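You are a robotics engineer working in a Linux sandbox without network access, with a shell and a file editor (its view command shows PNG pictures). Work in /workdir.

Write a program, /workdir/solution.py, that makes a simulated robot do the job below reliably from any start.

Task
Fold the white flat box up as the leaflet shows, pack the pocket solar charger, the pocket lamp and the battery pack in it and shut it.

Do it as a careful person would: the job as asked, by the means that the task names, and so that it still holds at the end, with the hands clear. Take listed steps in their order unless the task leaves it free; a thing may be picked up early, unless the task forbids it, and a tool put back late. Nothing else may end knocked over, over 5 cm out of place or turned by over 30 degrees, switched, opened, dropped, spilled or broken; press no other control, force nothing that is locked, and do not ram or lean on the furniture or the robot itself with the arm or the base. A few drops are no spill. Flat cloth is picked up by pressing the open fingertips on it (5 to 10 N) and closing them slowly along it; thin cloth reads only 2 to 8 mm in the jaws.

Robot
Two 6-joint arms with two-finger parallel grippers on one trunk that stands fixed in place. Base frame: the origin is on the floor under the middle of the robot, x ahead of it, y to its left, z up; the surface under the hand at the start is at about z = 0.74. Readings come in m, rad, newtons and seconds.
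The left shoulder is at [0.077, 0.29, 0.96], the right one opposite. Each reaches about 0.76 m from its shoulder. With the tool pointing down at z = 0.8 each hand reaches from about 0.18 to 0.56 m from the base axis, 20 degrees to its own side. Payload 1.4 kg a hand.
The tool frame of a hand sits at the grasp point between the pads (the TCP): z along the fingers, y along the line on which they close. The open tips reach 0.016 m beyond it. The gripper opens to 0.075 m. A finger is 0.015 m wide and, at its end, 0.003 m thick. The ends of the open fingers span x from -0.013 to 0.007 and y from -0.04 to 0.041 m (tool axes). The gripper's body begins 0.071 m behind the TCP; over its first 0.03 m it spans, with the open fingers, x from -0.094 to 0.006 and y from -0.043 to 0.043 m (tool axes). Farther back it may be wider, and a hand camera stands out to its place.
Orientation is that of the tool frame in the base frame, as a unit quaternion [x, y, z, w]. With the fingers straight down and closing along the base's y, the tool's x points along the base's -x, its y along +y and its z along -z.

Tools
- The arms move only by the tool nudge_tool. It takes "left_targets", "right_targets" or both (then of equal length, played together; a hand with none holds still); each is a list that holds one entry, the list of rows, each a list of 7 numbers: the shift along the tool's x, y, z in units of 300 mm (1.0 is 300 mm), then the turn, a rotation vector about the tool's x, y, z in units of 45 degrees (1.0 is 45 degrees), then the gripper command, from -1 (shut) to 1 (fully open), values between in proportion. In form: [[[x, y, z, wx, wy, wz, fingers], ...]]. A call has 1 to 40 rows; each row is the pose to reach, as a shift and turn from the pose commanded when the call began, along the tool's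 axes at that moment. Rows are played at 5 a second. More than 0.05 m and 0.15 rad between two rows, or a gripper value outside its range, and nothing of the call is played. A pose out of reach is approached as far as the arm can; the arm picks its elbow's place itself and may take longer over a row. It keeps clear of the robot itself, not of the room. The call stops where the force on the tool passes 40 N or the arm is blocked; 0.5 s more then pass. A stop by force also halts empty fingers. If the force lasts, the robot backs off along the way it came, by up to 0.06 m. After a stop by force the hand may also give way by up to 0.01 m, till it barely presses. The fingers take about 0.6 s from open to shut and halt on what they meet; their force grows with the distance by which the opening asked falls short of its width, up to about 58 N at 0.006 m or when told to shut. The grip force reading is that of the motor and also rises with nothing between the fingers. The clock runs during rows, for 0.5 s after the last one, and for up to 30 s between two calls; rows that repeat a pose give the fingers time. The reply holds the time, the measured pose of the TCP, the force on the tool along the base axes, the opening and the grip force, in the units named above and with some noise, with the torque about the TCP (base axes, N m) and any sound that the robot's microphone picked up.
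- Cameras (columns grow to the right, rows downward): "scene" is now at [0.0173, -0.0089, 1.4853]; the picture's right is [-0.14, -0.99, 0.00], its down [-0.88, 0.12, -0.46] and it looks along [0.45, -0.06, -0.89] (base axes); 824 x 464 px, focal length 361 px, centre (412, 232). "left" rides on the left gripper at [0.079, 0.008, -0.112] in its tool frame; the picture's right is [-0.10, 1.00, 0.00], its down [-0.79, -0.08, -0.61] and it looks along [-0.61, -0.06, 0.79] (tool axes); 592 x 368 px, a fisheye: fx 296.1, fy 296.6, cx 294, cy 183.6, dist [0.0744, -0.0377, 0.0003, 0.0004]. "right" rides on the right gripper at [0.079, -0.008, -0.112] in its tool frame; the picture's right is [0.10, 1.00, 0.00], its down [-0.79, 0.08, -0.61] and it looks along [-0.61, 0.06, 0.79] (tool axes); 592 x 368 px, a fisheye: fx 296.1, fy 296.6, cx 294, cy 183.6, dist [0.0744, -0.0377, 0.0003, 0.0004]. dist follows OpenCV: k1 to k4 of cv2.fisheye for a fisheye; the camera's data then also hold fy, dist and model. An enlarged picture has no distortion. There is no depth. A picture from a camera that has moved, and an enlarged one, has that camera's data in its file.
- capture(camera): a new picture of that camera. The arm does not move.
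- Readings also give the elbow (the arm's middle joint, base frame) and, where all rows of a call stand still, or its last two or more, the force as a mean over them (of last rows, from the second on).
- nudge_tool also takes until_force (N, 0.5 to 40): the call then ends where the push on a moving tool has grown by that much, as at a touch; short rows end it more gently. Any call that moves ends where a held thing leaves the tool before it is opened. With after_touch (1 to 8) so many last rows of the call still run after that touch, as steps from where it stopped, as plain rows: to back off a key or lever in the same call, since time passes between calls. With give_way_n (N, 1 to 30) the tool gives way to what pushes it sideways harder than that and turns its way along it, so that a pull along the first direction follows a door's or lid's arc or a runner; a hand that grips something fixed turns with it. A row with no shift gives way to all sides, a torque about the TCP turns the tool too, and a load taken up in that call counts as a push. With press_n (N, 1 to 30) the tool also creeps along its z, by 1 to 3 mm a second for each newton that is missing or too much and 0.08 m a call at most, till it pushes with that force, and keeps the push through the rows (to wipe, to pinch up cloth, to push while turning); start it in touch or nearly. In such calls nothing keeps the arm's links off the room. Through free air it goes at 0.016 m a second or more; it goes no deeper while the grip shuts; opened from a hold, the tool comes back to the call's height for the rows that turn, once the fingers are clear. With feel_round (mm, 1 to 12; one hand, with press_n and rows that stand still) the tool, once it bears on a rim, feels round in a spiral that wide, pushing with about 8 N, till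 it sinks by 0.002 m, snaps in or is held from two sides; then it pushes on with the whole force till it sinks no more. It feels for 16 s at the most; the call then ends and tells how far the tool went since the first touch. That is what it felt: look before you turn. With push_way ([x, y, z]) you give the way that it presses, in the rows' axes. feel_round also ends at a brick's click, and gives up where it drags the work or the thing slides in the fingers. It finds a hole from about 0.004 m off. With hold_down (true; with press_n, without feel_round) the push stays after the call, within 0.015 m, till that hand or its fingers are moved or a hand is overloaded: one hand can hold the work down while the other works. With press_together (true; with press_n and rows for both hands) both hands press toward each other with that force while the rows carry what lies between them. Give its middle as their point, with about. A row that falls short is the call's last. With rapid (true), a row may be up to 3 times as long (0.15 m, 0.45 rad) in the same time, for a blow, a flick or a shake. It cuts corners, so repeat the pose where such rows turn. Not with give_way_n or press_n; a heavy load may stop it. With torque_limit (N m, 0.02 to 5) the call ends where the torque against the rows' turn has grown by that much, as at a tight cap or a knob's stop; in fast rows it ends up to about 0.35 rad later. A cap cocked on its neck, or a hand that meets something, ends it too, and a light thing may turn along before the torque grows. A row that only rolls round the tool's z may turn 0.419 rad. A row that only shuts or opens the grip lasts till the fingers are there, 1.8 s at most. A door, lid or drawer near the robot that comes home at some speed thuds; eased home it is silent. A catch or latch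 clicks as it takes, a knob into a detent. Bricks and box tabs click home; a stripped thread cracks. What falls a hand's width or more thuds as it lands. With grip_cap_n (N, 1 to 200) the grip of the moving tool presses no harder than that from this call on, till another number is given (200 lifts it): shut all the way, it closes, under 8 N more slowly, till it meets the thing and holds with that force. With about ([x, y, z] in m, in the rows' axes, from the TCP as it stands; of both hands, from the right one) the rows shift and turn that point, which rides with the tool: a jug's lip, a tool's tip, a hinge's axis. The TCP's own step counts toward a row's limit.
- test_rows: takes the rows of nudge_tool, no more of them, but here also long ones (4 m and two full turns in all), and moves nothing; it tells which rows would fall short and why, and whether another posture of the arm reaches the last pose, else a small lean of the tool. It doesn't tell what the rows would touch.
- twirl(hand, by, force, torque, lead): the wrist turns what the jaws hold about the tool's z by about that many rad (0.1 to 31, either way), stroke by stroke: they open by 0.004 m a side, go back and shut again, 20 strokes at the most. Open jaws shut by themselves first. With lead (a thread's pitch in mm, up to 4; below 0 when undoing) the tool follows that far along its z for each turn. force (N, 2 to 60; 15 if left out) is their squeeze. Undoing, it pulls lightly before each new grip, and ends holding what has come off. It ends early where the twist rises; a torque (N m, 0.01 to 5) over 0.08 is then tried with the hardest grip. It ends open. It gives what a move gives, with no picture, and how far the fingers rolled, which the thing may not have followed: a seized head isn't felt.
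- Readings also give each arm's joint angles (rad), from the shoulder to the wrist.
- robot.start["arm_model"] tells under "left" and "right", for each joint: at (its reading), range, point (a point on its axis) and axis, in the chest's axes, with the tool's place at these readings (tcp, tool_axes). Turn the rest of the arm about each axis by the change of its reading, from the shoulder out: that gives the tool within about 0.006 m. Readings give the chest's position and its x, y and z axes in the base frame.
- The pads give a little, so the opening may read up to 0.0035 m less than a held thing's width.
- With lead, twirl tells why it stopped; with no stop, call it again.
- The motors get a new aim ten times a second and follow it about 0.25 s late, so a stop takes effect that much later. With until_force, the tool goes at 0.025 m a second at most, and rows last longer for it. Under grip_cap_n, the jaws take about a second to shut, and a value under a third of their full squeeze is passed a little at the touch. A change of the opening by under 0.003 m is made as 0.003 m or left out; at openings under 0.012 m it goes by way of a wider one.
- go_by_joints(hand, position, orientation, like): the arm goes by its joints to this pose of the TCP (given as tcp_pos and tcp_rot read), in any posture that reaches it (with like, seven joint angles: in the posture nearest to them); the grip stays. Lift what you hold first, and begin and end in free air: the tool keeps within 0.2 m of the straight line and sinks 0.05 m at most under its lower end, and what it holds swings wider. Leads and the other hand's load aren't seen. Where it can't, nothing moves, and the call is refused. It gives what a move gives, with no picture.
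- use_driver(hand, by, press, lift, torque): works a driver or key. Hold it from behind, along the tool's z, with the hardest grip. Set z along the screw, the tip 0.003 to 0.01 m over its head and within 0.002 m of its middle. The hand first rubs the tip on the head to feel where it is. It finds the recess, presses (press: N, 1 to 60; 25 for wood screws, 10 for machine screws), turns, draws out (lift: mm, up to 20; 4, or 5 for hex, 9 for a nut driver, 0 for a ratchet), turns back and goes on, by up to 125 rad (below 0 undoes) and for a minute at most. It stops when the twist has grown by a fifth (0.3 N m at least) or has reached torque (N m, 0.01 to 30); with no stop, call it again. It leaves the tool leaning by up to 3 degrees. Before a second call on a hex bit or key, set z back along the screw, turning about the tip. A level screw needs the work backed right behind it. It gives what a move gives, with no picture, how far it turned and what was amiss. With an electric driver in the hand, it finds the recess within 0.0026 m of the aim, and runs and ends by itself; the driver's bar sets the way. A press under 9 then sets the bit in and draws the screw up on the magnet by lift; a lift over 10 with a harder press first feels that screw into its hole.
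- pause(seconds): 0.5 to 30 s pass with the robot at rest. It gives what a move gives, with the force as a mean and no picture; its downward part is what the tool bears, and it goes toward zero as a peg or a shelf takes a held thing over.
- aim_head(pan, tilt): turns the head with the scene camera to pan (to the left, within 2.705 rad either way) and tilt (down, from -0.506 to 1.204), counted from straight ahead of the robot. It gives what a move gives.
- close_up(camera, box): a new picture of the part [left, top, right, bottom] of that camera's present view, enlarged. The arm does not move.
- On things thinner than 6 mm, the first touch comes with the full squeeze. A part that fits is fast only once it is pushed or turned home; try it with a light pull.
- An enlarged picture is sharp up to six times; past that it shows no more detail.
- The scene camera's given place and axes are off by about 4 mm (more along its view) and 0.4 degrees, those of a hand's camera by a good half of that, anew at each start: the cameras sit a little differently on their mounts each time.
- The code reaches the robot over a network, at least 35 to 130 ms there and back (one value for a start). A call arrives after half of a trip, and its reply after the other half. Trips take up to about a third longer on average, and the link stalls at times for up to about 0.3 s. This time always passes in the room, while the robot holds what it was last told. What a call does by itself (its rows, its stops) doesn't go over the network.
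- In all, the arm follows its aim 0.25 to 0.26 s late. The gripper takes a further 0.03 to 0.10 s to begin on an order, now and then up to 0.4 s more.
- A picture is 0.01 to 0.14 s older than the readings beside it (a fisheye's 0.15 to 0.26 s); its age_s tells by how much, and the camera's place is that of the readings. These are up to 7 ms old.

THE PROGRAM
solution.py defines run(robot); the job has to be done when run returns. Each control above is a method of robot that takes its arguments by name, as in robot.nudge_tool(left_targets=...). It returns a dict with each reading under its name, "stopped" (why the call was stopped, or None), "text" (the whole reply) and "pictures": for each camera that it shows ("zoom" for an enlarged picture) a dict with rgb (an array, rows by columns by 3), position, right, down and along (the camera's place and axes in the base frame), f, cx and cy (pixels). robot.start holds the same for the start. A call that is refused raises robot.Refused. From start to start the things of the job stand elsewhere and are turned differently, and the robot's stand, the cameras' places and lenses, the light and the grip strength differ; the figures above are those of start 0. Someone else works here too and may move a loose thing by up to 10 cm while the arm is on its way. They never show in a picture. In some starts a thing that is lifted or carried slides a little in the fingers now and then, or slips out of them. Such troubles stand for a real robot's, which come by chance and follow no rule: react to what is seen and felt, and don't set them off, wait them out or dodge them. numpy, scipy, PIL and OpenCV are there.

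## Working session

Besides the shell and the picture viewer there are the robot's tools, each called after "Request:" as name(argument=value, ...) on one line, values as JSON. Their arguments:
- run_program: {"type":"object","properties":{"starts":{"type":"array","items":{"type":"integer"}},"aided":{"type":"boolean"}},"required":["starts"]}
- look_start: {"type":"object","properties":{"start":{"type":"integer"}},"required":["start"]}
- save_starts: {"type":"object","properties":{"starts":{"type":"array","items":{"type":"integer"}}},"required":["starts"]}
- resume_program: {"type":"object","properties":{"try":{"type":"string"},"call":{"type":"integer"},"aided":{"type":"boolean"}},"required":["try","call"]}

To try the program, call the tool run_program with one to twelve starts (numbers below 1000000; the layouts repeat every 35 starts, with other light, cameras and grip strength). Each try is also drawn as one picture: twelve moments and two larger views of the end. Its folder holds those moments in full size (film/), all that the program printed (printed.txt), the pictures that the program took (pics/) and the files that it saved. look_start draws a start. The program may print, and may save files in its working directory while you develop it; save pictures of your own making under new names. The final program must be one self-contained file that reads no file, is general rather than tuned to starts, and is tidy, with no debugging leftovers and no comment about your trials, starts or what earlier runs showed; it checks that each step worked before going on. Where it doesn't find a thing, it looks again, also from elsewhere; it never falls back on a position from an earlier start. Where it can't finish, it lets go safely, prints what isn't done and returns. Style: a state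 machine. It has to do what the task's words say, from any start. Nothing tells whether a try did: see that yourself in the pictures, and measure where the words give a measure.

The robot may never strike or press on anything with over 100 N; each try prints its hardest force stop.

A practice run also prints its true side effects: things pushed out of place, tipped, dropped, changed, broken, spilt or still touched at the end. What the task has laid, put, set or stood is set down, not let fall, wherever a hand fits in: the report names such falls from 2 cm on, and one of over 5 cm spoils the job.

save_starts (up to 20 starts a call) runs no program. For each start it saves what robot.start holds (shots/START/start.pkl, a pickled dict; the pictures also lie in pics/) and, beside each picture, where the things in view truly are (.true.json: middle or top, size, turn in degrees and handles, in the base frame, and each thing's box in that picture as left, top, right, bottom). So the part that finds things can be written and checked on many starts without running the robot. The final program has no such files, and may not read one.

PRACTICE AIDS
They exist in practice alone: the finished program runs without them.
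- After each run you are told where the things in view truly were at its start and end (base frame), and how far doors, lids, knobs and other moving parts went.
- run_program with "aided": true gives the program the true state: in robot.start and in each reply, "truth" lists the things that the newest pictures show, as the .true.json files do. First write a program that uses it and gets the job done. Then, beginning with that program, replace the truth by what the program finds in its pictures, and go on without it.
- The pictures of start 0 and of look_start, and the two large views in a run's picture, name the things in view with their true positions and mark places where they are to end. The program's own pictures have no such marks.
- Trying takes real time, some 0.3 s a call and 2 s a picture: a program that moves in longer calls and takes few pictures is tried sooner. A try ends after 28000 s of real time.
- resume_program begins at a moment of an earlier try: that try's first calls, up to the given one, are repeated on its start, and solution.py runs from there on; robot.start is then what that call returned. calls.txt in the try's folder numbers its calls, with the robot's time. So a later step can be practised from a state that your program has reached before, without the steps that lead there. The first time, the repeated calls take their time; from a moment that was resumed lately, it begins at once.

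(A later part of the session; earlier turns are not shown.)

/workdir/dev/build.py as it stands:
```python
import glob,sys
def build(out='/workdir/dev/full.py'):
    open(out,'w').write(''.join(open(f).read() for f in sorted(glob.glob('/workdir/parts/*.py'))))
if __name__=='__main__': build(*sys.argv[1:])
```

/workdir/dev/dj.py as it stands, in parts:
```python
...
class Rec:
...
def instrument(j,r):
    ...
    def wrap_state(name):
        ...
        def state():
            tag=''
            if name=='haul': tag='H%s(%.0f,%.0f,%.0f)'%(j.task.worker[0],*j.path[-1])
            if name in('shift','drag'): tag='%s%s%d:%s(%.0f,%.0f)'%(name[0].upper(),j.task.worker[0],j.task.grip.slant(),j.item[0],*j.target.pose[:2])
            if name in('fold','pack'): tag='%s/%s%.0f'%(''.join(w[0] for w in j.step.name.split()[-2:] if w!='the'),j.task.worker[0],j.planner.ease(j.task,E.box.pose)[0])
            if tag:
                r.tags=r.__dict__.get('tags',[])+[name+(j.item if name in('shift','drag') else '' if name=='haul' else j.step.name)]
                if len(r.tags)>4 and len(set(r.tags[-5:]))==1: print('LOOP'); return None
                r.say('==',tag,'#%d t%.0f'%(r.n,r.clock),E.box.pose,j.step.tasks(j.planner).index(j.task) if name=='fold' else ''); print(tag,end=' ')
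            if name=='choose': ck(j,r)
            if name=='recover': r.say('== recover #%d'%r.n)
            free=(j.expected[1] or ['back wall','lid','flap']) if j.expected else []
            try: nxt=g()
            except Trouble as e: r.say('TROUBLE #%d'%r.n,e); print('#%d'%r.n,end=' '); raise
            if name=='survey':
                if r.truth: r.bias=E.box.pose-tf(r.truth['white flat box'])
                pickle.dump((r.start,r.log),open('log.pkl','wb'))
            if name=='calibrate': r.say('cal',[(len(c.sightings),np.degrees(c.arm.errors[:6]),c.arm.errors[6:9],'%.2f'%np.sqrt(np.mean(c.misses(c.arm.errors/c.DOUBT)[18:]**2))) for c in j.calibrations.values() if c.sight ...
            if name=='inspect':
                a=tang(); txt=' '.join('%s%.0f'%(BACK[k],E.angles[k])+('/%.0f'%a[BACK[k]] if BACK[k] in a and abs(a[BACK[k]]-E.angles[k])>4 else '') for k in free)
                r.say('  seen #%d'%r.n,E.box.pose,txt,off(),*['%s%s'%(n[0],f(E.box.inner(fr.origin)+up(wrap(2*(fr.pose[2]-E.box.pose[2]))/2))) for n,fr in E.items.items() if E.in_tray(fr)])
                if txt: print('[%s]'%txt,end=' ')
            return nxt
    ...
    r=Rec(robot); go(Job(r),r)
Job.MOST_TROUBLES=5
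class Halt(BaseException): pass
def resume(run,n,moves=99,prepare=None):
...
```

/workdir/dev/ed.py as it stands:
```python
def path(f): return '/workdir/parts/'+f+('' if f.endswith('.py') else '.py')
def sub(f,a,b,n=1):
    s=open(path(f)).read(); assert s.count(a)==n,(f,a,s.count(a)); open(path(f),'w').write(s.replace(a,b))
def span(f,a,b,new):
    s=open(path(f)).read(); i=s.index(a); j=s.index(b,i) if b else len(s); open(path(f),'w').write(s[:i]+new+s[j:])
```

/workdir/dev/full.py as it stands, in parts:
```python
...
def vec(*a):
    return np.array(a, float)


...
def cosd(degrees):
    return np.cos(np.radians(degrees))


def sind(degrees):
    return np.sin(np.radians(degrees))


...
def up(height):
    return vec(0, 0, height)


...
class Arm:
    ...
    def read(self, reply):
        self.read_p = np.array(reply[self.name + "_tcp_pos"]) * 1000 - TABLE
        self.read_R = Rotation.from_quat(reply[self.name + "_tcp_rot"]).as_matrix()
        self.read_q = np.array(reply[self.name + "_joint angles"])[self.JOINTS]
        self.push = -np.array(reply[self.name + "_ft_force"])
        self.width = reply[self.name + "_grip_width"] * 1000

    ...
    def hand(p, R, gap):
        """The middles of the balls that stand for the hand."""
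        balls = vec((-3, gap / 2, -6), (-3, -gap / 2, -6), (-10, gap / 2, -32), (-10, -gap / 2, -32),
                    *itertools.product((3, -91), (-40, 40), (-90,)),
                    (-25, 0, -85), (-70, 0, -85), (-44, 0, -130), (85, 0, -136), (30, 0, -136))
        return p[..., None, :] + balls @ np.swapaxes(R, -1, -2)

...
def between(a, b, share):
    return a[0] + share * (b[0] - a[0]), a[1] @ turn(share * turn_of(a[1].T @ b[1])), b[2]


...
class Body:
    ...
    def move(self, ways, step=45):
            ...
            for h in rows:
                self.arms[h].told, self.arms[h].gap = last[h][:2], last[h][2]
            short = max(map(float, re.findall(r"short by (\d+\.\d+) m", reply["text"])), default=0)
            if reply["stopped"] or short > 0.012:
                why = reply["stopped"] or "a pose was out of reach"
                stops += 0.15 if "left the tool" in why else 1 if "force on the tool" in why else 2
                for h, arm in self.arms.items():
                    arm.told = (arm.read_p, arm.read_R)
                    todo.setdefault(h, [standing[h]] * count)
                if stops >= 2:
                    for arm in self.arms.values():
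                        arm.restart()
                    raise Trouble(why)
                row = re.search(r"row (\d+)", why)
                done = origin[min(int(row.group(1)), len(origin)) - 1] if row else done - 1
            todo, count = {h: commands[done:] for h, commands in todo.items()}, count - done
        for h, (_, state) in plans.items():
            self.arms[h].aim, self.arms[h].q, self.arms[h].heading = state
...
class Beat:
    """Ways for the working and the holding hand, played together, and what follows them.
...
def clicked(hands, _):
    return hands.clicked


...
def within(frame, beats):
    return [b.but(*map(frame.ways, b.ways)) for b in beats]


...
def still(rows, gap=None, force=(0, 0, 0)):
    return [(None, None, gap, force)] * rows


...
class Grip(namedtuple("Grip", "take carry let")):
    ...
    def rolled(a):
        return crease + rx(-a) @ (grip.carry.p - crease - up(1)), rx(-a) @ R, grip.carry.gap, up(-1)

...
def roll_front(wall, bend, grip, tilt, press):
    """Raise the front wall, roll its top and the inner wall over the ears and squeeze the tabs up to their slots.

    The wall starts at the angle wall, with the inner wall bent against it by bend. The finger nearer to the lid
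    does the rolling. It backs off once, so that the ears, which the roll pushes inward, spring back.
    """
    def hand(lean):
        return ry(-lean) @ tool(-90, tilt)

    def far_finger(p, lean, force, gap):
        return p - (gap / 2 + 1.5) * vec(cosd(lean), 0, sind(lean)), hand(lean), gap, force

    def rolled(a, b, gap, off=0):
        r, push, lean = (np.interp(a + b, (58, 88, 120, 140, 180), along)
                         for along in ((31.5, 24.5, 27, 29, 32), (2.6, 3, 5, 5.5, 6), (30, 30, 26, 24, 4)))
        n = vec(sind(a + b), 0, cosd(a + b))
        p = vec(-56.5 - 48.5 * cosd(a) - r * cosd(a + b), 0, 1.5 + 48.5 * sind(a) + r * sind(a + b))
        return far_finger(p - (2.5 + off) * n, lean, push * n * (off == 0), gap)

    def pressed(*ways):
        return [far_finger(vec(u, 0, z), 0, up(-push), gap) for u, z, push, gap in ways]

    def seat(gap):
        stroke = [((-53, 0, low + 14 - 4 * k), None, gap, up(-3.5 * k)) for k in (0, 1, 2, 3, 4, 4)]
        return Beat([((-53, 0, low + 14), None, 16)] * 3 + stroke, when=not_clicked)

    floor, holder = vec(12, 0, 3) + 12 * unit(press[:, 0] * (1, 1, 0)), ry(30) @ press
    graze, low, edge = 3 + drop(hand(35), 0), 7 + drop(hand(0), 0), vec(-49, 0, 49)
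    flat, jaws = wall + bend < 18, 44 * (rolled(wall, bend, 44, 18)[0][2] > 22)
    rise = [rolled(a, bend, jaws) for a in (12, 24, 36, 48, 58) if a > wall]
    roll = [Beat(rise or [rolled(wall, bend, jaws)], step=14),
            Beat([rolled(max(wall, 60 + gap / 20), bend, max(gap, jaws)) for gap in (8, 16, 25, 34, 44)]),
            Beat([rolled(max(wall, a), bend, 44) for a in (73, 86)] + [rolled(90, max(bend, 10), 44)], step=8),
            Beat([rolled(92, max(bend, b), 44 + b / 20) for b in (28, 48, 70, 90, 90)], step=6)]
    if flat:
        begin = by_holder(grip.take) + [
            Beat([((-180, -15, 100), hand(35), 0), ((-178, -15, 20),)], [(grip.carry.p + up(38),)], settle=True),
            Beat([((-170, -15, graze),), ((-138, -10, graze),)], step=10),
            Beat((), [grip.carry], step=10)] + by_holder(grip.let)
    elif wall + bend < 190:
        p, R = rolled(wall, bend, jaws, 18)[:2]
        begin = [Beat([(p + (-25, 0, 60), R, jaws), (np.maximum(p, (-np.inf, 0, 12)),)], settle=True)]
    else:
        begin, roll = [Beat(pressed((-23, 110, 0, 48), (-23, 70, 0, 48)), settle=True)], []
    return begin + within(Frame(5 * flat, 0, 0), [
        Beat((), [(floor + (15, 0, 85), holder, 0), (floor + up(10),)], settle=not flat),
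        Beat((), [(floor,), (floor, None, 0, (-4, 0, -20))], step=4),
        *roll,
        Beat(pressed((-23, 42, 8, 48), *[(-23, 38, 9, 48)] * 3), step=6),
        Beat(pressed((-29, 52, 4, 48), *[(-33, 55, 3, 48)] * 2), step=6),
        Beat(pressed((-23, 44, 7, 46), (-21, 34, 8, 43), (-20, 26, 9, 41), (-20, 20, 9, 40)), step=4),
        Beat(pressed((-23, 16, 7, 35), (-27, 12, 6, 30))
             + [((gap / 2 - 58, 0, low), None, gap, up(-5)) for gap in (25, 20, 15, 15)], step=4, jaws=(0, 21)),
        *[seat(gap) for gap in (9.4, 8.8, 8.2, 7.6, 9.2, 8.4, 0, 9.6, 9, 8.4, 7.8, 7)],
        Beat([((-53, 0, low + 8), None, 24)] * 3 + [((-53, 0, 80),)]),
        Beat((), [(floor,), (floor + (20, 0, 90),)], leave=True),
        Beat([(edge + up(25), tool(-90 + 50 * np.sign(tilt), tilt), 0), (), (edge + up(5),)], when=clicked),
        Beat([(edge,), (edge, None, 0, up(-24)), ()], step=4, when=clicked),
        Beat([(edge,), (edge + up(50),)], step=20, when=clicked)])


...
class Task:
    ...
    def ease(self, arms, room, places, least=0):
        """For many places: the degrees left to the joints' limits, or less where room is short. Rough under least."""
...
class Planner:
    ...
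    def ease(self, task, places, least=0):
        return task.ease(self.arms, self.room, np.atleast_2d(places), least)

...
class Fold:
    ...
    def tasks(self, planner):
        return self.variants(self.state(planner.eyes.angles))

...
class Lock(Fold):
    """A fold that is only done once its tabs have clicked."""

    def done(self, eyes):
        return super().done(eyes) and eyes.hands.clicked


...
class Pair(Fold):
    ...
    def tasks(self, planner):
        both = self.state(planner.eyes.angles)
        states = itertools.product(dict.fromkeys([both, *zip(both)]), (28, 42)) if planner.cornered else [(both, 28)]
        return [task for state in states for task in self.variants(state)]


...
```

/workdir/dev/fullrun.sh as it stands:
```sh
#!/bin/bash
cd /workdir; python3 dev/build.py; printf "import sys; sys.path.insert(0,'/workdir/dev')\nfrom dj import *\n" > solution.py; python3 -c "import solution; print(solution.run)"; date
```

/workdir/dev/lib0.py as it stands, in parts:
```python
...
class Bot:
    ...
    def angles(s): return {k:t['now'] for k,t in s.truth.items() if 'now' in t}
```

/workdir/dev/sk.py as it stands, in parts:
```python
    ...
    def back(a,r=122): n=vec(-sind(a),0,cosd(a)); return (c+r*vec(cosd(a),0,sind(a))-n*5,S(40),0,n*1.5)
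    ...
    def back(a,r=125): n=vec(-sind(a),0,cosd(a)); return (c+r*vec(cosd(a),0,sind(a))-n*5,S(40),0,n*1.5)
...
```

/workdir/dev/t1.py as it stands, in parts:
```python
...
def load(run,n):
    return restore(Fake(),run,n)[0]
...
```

```bash
cd /workdir; for f in runs/1[5-8]*/trace.txt; do awk '/^== /{p=0} /^== li/{n++; if(n==1)p=1} p' $f | grep -E '^  (1[4-9]|2[0-7]) |click|STOP' | sed -E 's/ l?\([^)]*\) F\([^)]*\) w0\.[0-9]//; s/box\(.*//; s/ #[0-9]+//; s/ [lr](s|fe) [0-9]+//g; s/ fw [0-9]+//; s/STOP.*left the tool.*/L/; s/STOP.*force on.*/FORCE/; s/STOP.*blocked.*/BLOCK/; s/TEXT.*click.*/CLICK/; s/ [lr] / /; s/ F\(-?[0-9]+ -?[0-9]+ (-?[0-9]+)\)/\1N/g' | tr -s ' \n' ' ' | cut -c1-420 > /tmp/o; [ -s /tmp/o ] && echo "${f:5:12} $(cat /tmp/o)"; done
```

```text
152_start161  14 r(-42 5 30)-8N w39.2 iw 37 L 15 r(-45 3 1)-3N w13.6 iw 103 wt 71 16 r(-46 1 12)-18N w11.2 iw 105 L 17 r(-48 1 9)-17N w8.4 iw 101 wt 80 CLICK 18 r(-48 2 9)-18N w8.8 
153_start153  14 r(-41 4 21)-5N w40.0 wt 98 iw 40 15 r(-43 -2 9)-5N w16.8 wt 76 iw 92 L 16 r(-48 -3 -1)-10N w10.3 wt 70 iw 109 17 r(-48 -3 4)-12N w10.3 CLICK 18 r(-48 -5 -0)-10N w9.4 wt 83 iw 98 
153_start207  14 l(-42 1 31)-6N w40.0 r(20 -11 -2)-20N w0.0 wt 77 iw 51 15 l(-44 -5 11)-6N w16.6 r(20 -11 -2)-18N w0.0 wt 80 iw 88 L L 16 l(-49 -7 10)-17N w8.5 r(16 -11 -2)-16N w0.0 wt 72 iw 108 L 17 l(-50 -3 20)-22N w8.5 r(16 -9 -2)-16N w0.0 wt 74 iw 106 18 l(-50 -9 8)-14N w9.2 r(16 -9 -2)-17N w0.0 wt 71 iw 109 CLICK 19 l(-49 -3 14)-19N w9.2 r(16 -9 -2)-16N w0.0 wt 80 iw 100 
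167_start159  14 r(-37 4 25)-7N w39.3 iw 42 15 r(-44 1 7)-4N w16.3 wt 75 iw 94 CLICK 16 r(-49 1 -1)-8N w9.3 wt 86 
176_start175  14 r(-36 1 28)-10N w39.4 iw 41 wt 84 15 r(-45 -1 9)-5N w16.3 iw 93 wt 76 L CLICK 16 r(-49 -5 -0)-13N w9.0 iw 100 wt 80 
176_start176  14 l(-40 -1 15)-5N w40.0 r(18 -14 -2)-21N w0.0 iw 43 wt 98 15 l(-45 3 6)-4N w15.7 r(18 -14 -2)-20N w0.0 iw 95 wt 75 16 l(-47 4 15)-19N w12.5 r(18 -14 -2)-19N w0.0 iw 99 wt 72 17 l(-49 5 11)-15N w9.0 r(18 -14 -2)-19N w0.0 iw 104 wt 77 CLICK 18 l(-49 5 -0)-11N w9.6 r(18 -14 -2)-19N w0.0 iw 96 wt 84 
176_start178  14 r(-36 -3 11)-3N w39.7 wt 98 iw 45 L 15 r(-46 -5 1)-2N w15.9 wt 70 iw 105 L 16 r(-48 -5 -2)-12N w10.1 wt 78 iw 102 CLICK 17 r(-49 -5 -2)-10N w9.3 wt 84 iw 97 
180_start212  14 r(-34 -1 26)-12N w39.5 iw 42 15 r(-42 -1 10)-4N w16.1 wt 78 iw 90 16 r(-46 -2 5)-10N w10.1 wt 70 iw 109 17 r(-46 -3 9)-12N w9.8 CLICK 18 r(-47 -4 10)-13N w9.5 wt 82 iw 98 
180_start215  14 l(-41 1 36)-14N w39.6 r(18 -17 -2)-19N w0.0 iw 32 wt 83 15 l(-43 4 20)-10N w17.6 r(18 -17 -2)-20N w0.0 iw 62 wt 97 16 l(-44 3 18)-20N w16.0 r(18 -16 -2)-19N w0.0 iw 72 wt 89 17 l(-44 2 18)-18N w16.0 r(18 -16 -2)-18N w0.0 iw 75 wt 86 18 l(-47 5 12)-18N w8.8 r(18 -16 -2)-18N w0.0 iw 110 wt 70 CLICK 19 l(-48 5 4)-12N w9.2 r(17 -16 -2)-20N w0.0 iw 98 wt 82 
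180_start216  14 r(-34 -3 16)-4N w40.1 iw 37 wt 98 15 r(-43 -3 13)-6N w16.7 iw 88 wt 78 L L 16 r(-48 -4 13)-20N w8.5 iw 110 wt 70 L 17 r(-48 -0 19)-24N w8.5 CLICK 18 r(-49 0 8)-14N w9.2 iw 99 wt 81 FORCE 
180_start217  14 r(-34 1 9)-2N w40.4 iw 43 wt 98 L 15 r(-45 -2 1)0N w16.2 iw 104 wt 71 L 16 r(-47 -0 13)-19N w8.7 wt 78 L 17 r(-47 -3 15)-19N w8.7 iw 101 CLICK 18 r(-47 -4 4)-12N w9.5 iw 98 wt 82 
180_start218  14 r(-34 -1 12)-4N w39.6 wt 98 iw 39 15 r(-44 -2 9)-4N w17.2 wt 79 iw 87 L CLICK 16 r(-49 -4 -1)-10N w10.0 wt 83 iw 97 
180_start220  14 r(-32 15 3)-1N w40.0 wt 87 iw 47 L 15 r(-43 14 2)-5N w16.2 wt 72 iw 101 16 r(-44 20 -0)-12N w10.9 iw 108 17 r(-46 10 12)-17N w10.1 FORCE BLOCK 18 r(-48 14 4)-0N w8.4 
180_start221  14 r(-33 10 3)-3N w40.3 wt 98 iw 36 L L 15 r(-47 9 2)-5N w15.1 wt 78 iw 101 16 r(-47 16 -1)-15N w10.9 L CLICK 17 r(-47 2 16)-20N w8.7 wt 81 FORCE 
```

```bash
cd /workdir/dev; cat > t0.py <<'E'
from ed import *
sub('50_job','''    """A fold that is only done once its tabs have clicked."""

    def done(self, eyes):
        return super().done(eyes) and eyes.hands.clicked
''','''    """A fold that is done once its tabs have clicked and the wall stays up."""

    def done(self, eyes):
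        return eyes.hands.clicked and eyes.angles["front wall"] >= self.least["front wall"]
''')
sub('20_skills','return Beat([((-53, 0, low + 14), None, 16)] * 3 + stroke, when=not_clicked)','return Beat(still(2) + [((-53, 0, low + 14), None, 16)] * 3 + stroke, when=not_clicked)')
sub('20_skills','Beat([((-53, 0, low + 8), None, 24)] * 3 + [((-53, 0, 80),)]),','Beat(still(2) + [((-53, 0, low + 8), None, 24)] * 3 + [((-53, 0, 80),)]),')
sub('10_base','''                    todo.setdefault(h, [standing[h]] * count)
''','''                    if h not in todo:
                        lead = np.linalg.norm(standing[h][0] - arm.read_p)
                        todo[h] = [between(arm.told, standing[h], 1 / max(lead / 88, 1))] * count
''')
sub('20_skills','''    def seat(gap):
''','''    def near_finger(a, lean, gap, off=0):
        n = vec(sind(a), 0, cosd(a))
        p = vec(-56.5 - 34 * cosd(a), 0, 1.5 + 34 * sind(a)) - (2 + off) * n
        return p + gap / 2 * vec(cosd(lean), 0, sind(lean)), hand(lean), gap, 2.5 * n * (off == 0)

    def seat(gap):
''')
sub('20_skills','''            Beat([rolled(92, max(bend, b), 44 + b / 20) for b in (28, 48, 70, 90, 90)], step=6)]
''','''            Beat([rolled(92, max(bend, b), 44 + b / 20) for b in (28, 48, 70, 90, 90)], step=6),
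            Beat(pressed((-23, 42, 8, 48), *[(-23, 38, 9, 48)] * 3), step=6),
            Beat(pressed((-29, 52, 4, 48), *[(-33, 55, 3, 48)] * 2), step=6),
            Beat(pressed((-23, 44, 7, 46), (-21, 34, 8, 43)), step=4)]
''')
sub('20_skills','''        Beat(pressed((-23, 42, 8, 48), *[(-23, 38, 9, 48)] * 3), step=6),
        Beat(pressed((-29, 52, 4, 48), *[(-33, 55, 3, 48)] * 2), step=6),
        Beat(pressed((-23, 44, 7, 46), (-21, 34, 8, 43), (-20, 26, 9, 41), (-20, 20, 9, 40)), step=4),
''','''        Beat(pressed((-20, 26, 9, 41), (-20, 20, 9, 40)), step=4),
''')
span('20_skills','    elif wall + bend < 190:','    return begin + within(','''    elif wall + bend < 135:
        p, R = rolled(wall, bend, jaws, 18)[:2]
        begin = [Beat([(p + (-25, 0, 60), R, jaws), (np.maximum(p, (-np.inf, 0, 12)),)], settle=True)]
    else:
        p, R = near_finger(wall, 36, 56, 9)[:2]
        begin = [Beat([(p - 70 * R[:, 2], R, 56), (p - 30 * R[:, 2],)], settle=True)]
        roll = [Beat([(p,)] + [near_finger(a, 36, 56) for a in (wall, 45 + wall / 2, 90)], step=8),
                Beat([near_finger(90, lean, gap) for lean, gap in ((24, 52), (12, 46), (0, 42))], step=6)]
''')
sub('20_skills','''    does the rolling. It backs off once, so that the ears, which the roll pushes inward, spring back.
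''','''    does the rolling. It backs off once, so that the ears, which the roll pushes inward, spring back. A wall that
    has been rolled before is set upright by the other finger.
''')
s=open('dj.py').read()
s=s.replace("if len(r.tags)>4 and len(set(r.tags[-5:]))==1","if len(r.tags)>7 and len(set(r.tags[-(8 if name in('shift','pack') else 5):]))==1").replace("Job.MOST_TROUBLES=5","Job.MOST_TROUBLES=12")
open('dj.py','w').write(s)
E
python3 t0.py; ./fullrun.sh; cat > t2.py <<'E'
from t1 import *
for run,ns in (('180_start220',(263,298,326,353)),):
  for n in ns:
    j=load(run,n); st=j.stages[0][0] if 'front' in j.stages[0][0].name else j.stages[1][0]; T=st.tasks(j.planner); e=[j.planner.ease(t,j.eyes.box.pose,-15)[0] for t in T]
    print(run,n,st.name,st.state(j.eyes.angles),np.argmax(e),np.sort(e)[::-1][:6].round(1))
E
python3 t2.py; cd ..;  cat > solution.py <<'E'
import sys; sys.path.insert(0,'/workdir/dev')
from dj import *
def run(robot):
    t=robot.start['clock']; print('clock',t)
    if t<400: resume('180_start219',169,moves=4)(robot)
    else: resume('180_start220',298,moves=2)(robot)
E
```

```text
<function run at 0x7f708ffeb880>
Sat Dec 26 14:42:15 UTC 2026
180_start220 263 roll the front wall over and lock it (0, 0) 31 [  3.5   3.5   3.5 -13.6 -13.6 -13.6]
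180_start220 298 roll the front wall over and lock it (56, 114) 33 [6.5 6.  5.6 5.6 5.6 4.7]
180_start220 326 roll the front wall over and lock it (48, 114) 33 [6.5 6.  5.2 5.2 5.2 4.7]
180_start220 353 roll the front wall over and lock it (52, 114) 33 [6.5 6.  5.3 5.3 5.3 4.7]
```

Request:
resume_program(try="180_start220", call=298, aided=true)

```text
start 220: the program ran to its end; ended at 717 s after 63 calls; force stops 1, the hardest at 40 N; side effects: none; picture: runs/181_start220/film.png
truly, at the start (base frame, m): white flat box middle [0.401, -0.139, 0.741], turned 122.0 degrees; pocket solar charger middle [0.273, 0.037, 0.748], turned -132.0 degrees; white flat box inside top [0.4, -0.14, 0.743], turned 122.0 degrees; pocket lamp middle [0.422, 0.102, 0.749], turned 75.0 degrees; battery pack middle [0.606, 0.047, 0.749], turned -133.0 degrees; white flat box back wall middle [0.334, -0.181, 0.741], turned to -0.0 degrees (shut 90.0, open 0.0); white flat box lid middle [0.271, -0.219, 0.741], turned to -0.0 degrees (shut 90.0, open 0.0); white flat box left back ear middle [0.396, -0.282, 0.741], turned to 0.0 degrees (shut 90.0, open 0.0); white flat box left side middle [0.464, -0.241, 0.741], turned to 0.0 degrees (shut 90.0, open 0.0); white flat box right back ear middle [0.272, -0.079, 0.741], turned to 0.0 degrees (shut 90.0, open 0.0); white flat box left lid wing middle [0.325, -0.313, 0.741], turned to 0.0 degrees (shut 90.0, open 0.0); white flat box front wall middle [0.469, -0.098, 0.741], turned to -0.0 degrees (shut 90.0, open 0.0); white flat box right side middle [0.339, -0.038, 0.741], turned to 0.0 degrees (shut 90.0, open 0.0); white flat box right lid wing middle [0.212, -0.129, 0.741], turned to 0.0 degrees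 (shut 90.0, open 0.0); white flat box lid flap middle [0.211, -0.256, 0.741], turned to 0.0 degrees (shut 90.0, open 0.0); white flat box wall top middle [0.491, -0.084, 0.741], turned to -0.0 degrees (shut 90.0, open 0.0)
truly, at the end (base frame, m): white flat box middle [0.391, -0.045, 0.741], turned 45.0 degrees; pocket solar charger middle [0.283, -0.421, 0.748], turned -30.0 degrees; white flat box inside top [0.39, -0.043, 0.743], turned 45.0 degrees; pocket lamp middle [0.487, 0.111, 0.749], turned 76.0 degrees; battery pack middle [0.579, 0.094, 0.749], turned -90.0 degrees; white flat box right lid wing middle [0.358, 0.142, 0.742], turned to 0.7 degrees (shut 90.0, open 0.0); box leaflet middle [0.632, -0.535, 0.873], turned -85.0 degrees; white flat box left front ear middle [0.379, -0.133, 0.767], turned to 87.6 degrees (shut 90.0, open 0.0); white flat box left side middle [0.321, -0.114, 0.764], turned to 83.7 degrees (shut 90.0, open 0.0); white flat box lid flap middle [0.234, 0.114, 0.742], turned to 0.1 degrees (shut 90.0, open 0.0); red plug middle [0.277, -0.832, 0.746], turned 0.0 degrees; white flat box wall top middle [0.451, -0.105, 0.78], turned to 35.7 degrees (shut 90.0, open 0.0); white flat box inner wall middle [0.437, -0.091, 0.792], turned to 69.5 degrees (shut 90.0, open 0.0); white flat box left back ear middle [0.3, -0.058, 0.767], turned to 87.1 degrees (shut 90.0, open 0.0); white flat box lid middle [0.283, 0.064, 0.742], turned to -0.0 degrees (shut 90.0, open 0.0)
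truly, parts that move: white flat box back wall turns from 90 (shut) to 0 (open) degrees: -0 at the start, -3.8 to 1.7 on the way, 0 at the end; white flat box lid turns from 90 (shut) to 0 (open) degrees: -0 at the start, -0.1 to 2.6 on the way, -0 at the end; white flat box left back ear turns from 90 (shut) to 0 (open) degrees: 0 at the start, -20.1 to 151.6 on the way, 87.1 at the end; white flat box left side turns from 90 (shut) to 0 (open) degrees: 0 at the start, -0.2 to 143.4 on the way, 83.7 at the end; white flat box right back ear turns from 90 (shut) to 0 (open) degrees: 0 at the start, -28.3 to 151.8 on the way, 87.1 at the end; white flat box left lid wing turns from 90 (shut) to 0 (open) degrees: 0 at the start, 0 to 0.3 on the way, 0.3 at the end; white flat box front wall turns from 90 (shut) to 0 (open) degrees: -0 at the start, -0 to 91.2 on the way, 51.3 at the end; white flat box right side turns from 90 (shut) to 0 (open) degrees: 0 at the start, -0.3 to 146.8 on the way, 85.6 at the end
clock 610.2
li/r7 #313 While in 'fold': the right jaws read 30.5 mm.
[fw51 wt48/39 iw63/69] li/r7 #344 While in 'fold': the right jaws read 33.0 mm.
[fw48 wt45/36 iw68] Not done: roll the front wall over and lock it; bend up the right wing; bend up the left wing; bend up the flap; pack the solar charger; pack the lamp; pack the battery pack; shut the lid.
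t714
```

Request:
resume_program(try="180_start219", call=169, aided=true)

```text
start 219: the program ran to its end; ended at 444 s after 80 calls; force stops 0; side effects: none; picture: runs/182_start219/film.png
truly, at the start (base frame, m): white flat box middle [0.536, -0.249, 0.741], turned 138.0 degrees; pocket solar charger middle [0.377, -0.073, 0.748], turned 75.0 degrees; white flat box inside top [0.535, -0.25, 0.743], turned 138.0 degrees; pocket lamp middle [0.569, 0.028, 0.749], turned 121.0 degrees; battery pack middle [0.676, 0.02, 0.749], turned 105.0 degrees; white flat box right back ear middle [0.395, -0.227, 0.741], turned to 0.0 degrees (shut 90.0, open 0.0); white flat box right lid wing middle [0.351, -0.292, 0.741], turned to 0.0 degrees (shut 90.0, open 0.0); white flat box right side middle [0.448, -0.169, 0.741], turned to 0.0 degrees (shut 90.0, open 0.0); white flat box lid middle [0.433, -0.362, 0.741], turned to -0.0 degrees (shut 90.0, open 0.0); white flat box back wall middle [0.483, -0.308, 0.741], turned to -0.0 degrees (shut 90.0, open 0.0); white flat box lid flap middle [0.386, -0.414, 0.741], turned to 0.0 degrees (shut 90.0, open 0.0); white flat box right front ear middle [0.503, -0.108, 0.741], turned to -0.0 degrees (shut 90.0, open 0.0); white flat box front wall middle [0.589, -0.19, 0.741], turned to -0.0 degrees (shut 90.0, open 0.0); white flat box left lid wing middle [0.511, -0.437, 0.741], turned to 0.0 degrees (shut 90.0, open 0.0); white flat box wall top middle [0.607, -0.171, 0.741], turned to -0.0 degrees (shut 90.0, open 0.0); white flat box left back ear middle [0.571, -0.387, 0.741], turned to 0.0 degrees (shut 90.0, open 0.0)
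truly, at the end (base frame, m): white flat box middle [0.482, -0.174, 0.741], turned 70.0 degrees; pocket solar charger middle [0.456, -0.56, 0.748], turned 89.0 degrees; white flat box inside top [0.481, -0.173, 0.743], turned 70.0 degrees; pocket lamp middle [0.355, -0.518, 0.749], turned 60.0 degrees; battery pack middle [0.562, 0.018, 0.749], turned 32.0 degrees; white flat box left back ear middle [0.373, -0.245, 0.763], turned to -13.1 degrees (shut 90.0, open 0.0); white flat box left lid wing middle [0.299, -0.222, 0.742], turned to 0.7 degrees (shut 90.0, open 0.0); white flat box left side middle [0.449, -0.266, 0.764], turned to 85.3 degrees (shut 90.0, open 0.0); white flat box left front ear middle [0.523, -0.3, 0.763], turned to -13.1 degrees (shut 90.0, open 0.0); white flat box lid middle [0.338, -0.121, 0.742], turned to -0.0 degrees (shut 90.0, open 0.0); white flat box back wall middle [0.408, -0.147, 0.742], turned to 0.0 degrees (shut 90.0, open 0.0); white flat box lid flap middle [0.273, -0.097, 0.742], turned to -0.0 degrees (shut 90.0, open 0.0)
truly, parts that move: white flat box right back ear turns from 90 (shut) to 0 (open) degrees: 0 at the start, -24.5 to 0.2 on the way, -9 at the end; white flat box right lid wing turns from 90 (shut) to 0 (open) degrees: 0 at the start, 0 to 0.1 on the way, 0.1 at the end; white flat box right side turns from 90 (shut) to 0 (open) degrees: 0 at the start, -2.2 to 145 on the way, 83.5 at the end; white flat box lid turns from 90 (shut) to 0 (open) degrees: -0 at the start, -0 to 1.4 on the way, -0 at the end; white flat box back wall turns from 90 (shut) to 0 (open) degrees: -0 at the start, -4.5 to 0.1 on the way, 0 at the end; white flat box lid flap turns from 90 (shut) to 0 (open) degrees: 0 at the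 start, 0 to 0 on the way, -0 at the end; white flat box right front ear turns from 90 (shut) to 0 (open) degrees: -0 at the start, -24.5 to 0.1 on the way, -9 at the end; white flat box front wall turns from 90 (shut) to 0 (open) degrees: -0 at the start, -0 to 1.2 on the way, 0 at the end
clock 275.0
Sr15:s(460,-560) Hr(478,-166,158) rs/l6 [rs84 rfe-9 rbe-10] ls/r16 [ls86 lfe-13 lbe-13] Not done: turn in the right ears; turn in the left ears; roll the front wall over and lock it; bend up the right wing; bend up the left wing; bend up the flap; pack the solar charger; pack the lamp; pack the battery pack; shut the lid.
t441
```

```bash
cd /workdir; wc -l parts/*.py; cat dev/fullrun.sh; cat solution.py; sed -E 's/ w([0-9]+)\.[0-9]/ w\1/g' runs/181_start220/trace.txt | cut -c1-170 | head -90
```

```text
   380 parts/10_base.py
    80 parts/15_box.py
   367 parts/20_skills.py
   130 parts/25_play.py
   202 parts/28_view.py
    74 parts/29_room.py
   328 parts/30_plan.py
   316 parts/40_see.py
   354 parts/50_job.py
  2231 total
#!/bin/bash
cd /workdir; python3 dev/build.py; printf "import sys; sys.path.insert(0,'/workdir/dev')\nfrom dj import *\n" > solution.py; python3 -c "import solution; print(solution.run)"; date
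import sys; sys.path.insert(0,'/workdir/dev')
from dj import *
def run(robot):
    t=robot.start['clock']; print('clock',t)
    if t<400: resume('180_start219',169,moves=4)(robot)
    else: resume('180_start220',298,moves=2)(robot)
== li/r7 #298 t610 [388.  -40.5 135.1] 33
  agree #303 0.95
  0 #303 r(-79 9 63) F(-2 -1 0) w56 lbe 87 ls 85 rbe 87 fw 52 rs 86 wt 53 lfe 86 rfe 87 iw 63 
  1 #308 l(11 -13 13) F(2 -0 1) w0 r(-79 9 63) F(-1 -1 1) w56  
  2 #309 l(18 -11 -2) F(-5 -2 -18) w0 r(-79 9 63) F(0 -1 0) w56  
  3 #310 l(17 -13 -2) F(-5 0 -19) w0 r(-39 -1 53) F(4 2 1) w56 fw 81 wt 50 lfe 89 iw 61 
  4 #311 l(17 -13 -2) F(-5 0 -18) w0 r(-36 -2 38) F(2 1 -2) w42 fw 87 wt 53 rfe 89 
  5 #312 l(17 -13 -2) F(-5 -0 -20) w0 r(-39 17 4) F(-0 -0 -2) w39 wt 59 iw 75 
  6 #313 l(17 -13 -2) F(-4 -0 -19) w0 r(-44 18 2) F(-5 -2 -2) w30 wt 19 iw 122 
TROUBLE #313 the right jaws read 30.5 mm
== recover #313
   TEXT 315 right hand out of reach, approached as far as the arm can: row 4 (row 4: the arm would meet the other arm; short by 0.006 m and 0.0 rad)
   TEXT 316 right hand out of reach, approached as far as the arm can: row 1 (row 1: the arm would meet the other arm; short by 0.01 m and 0.0 rad)
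  agree #320 0.97
  seen #329 [389.  -42.5 134.5] fw51 wt48/39 iw63/69 
== li/r7 #329 t662 [389.  -42.5 134.5] 33
  agree #334 0.95
  0 #334 r(-79 10 61) F(-0 1 1) w56 fw 51 wt 39 iw 69 
  1 #339 l(11 -12 13) F(1 -0 0) w0 r(-79 10 60) F(1 -1 -1) w56  
  2 #340 l(17 -11 -2) F(-7 0 -24) w0 r(-79 10 60) F(-1 0 -0) w56  
  3 #341 l(18 -11 -2) F(-6 -0 -22) w0 r(-38 1 50) F(6 1 0) w56 fw 81 
  4 #342 l(18 -11 -2) F(-6 0 -21) w0 r(-35 -0 36) F(2 0 -2) w42 fw 88 wt 49 lfe 91 
  5 #343 l(18 -11 -2) F(-5 -0 -20) w0 r(-39 18 3) F(-0 2 -1) w39 wt 52 lfe 89 iw 81 
  6 #344 l(17 -11 -2) F(-5 1 -20) w0 r(-43 19 2) F(-5 -1 -6) w33 wt 16 iw 120 
TROUBLE #344 the right jaws read 33.0 mm
== recover #344
   TEXT 346 right hand out of reach, approached as far as the arm can: row 4 (row 4: the arm would meet the other arm; short by 0.005 m and 0.0 rad)
   TEXT 347 right hand out of reach, approached as far as the arm can: row 1 (row 1: the arm would meet the other arm; short by 0.01 m and 0.0 rad)
  agree #351 0.97
  seen #360 [389.5 -42.5 134.8] fw48 wt45/36 iw68 
```

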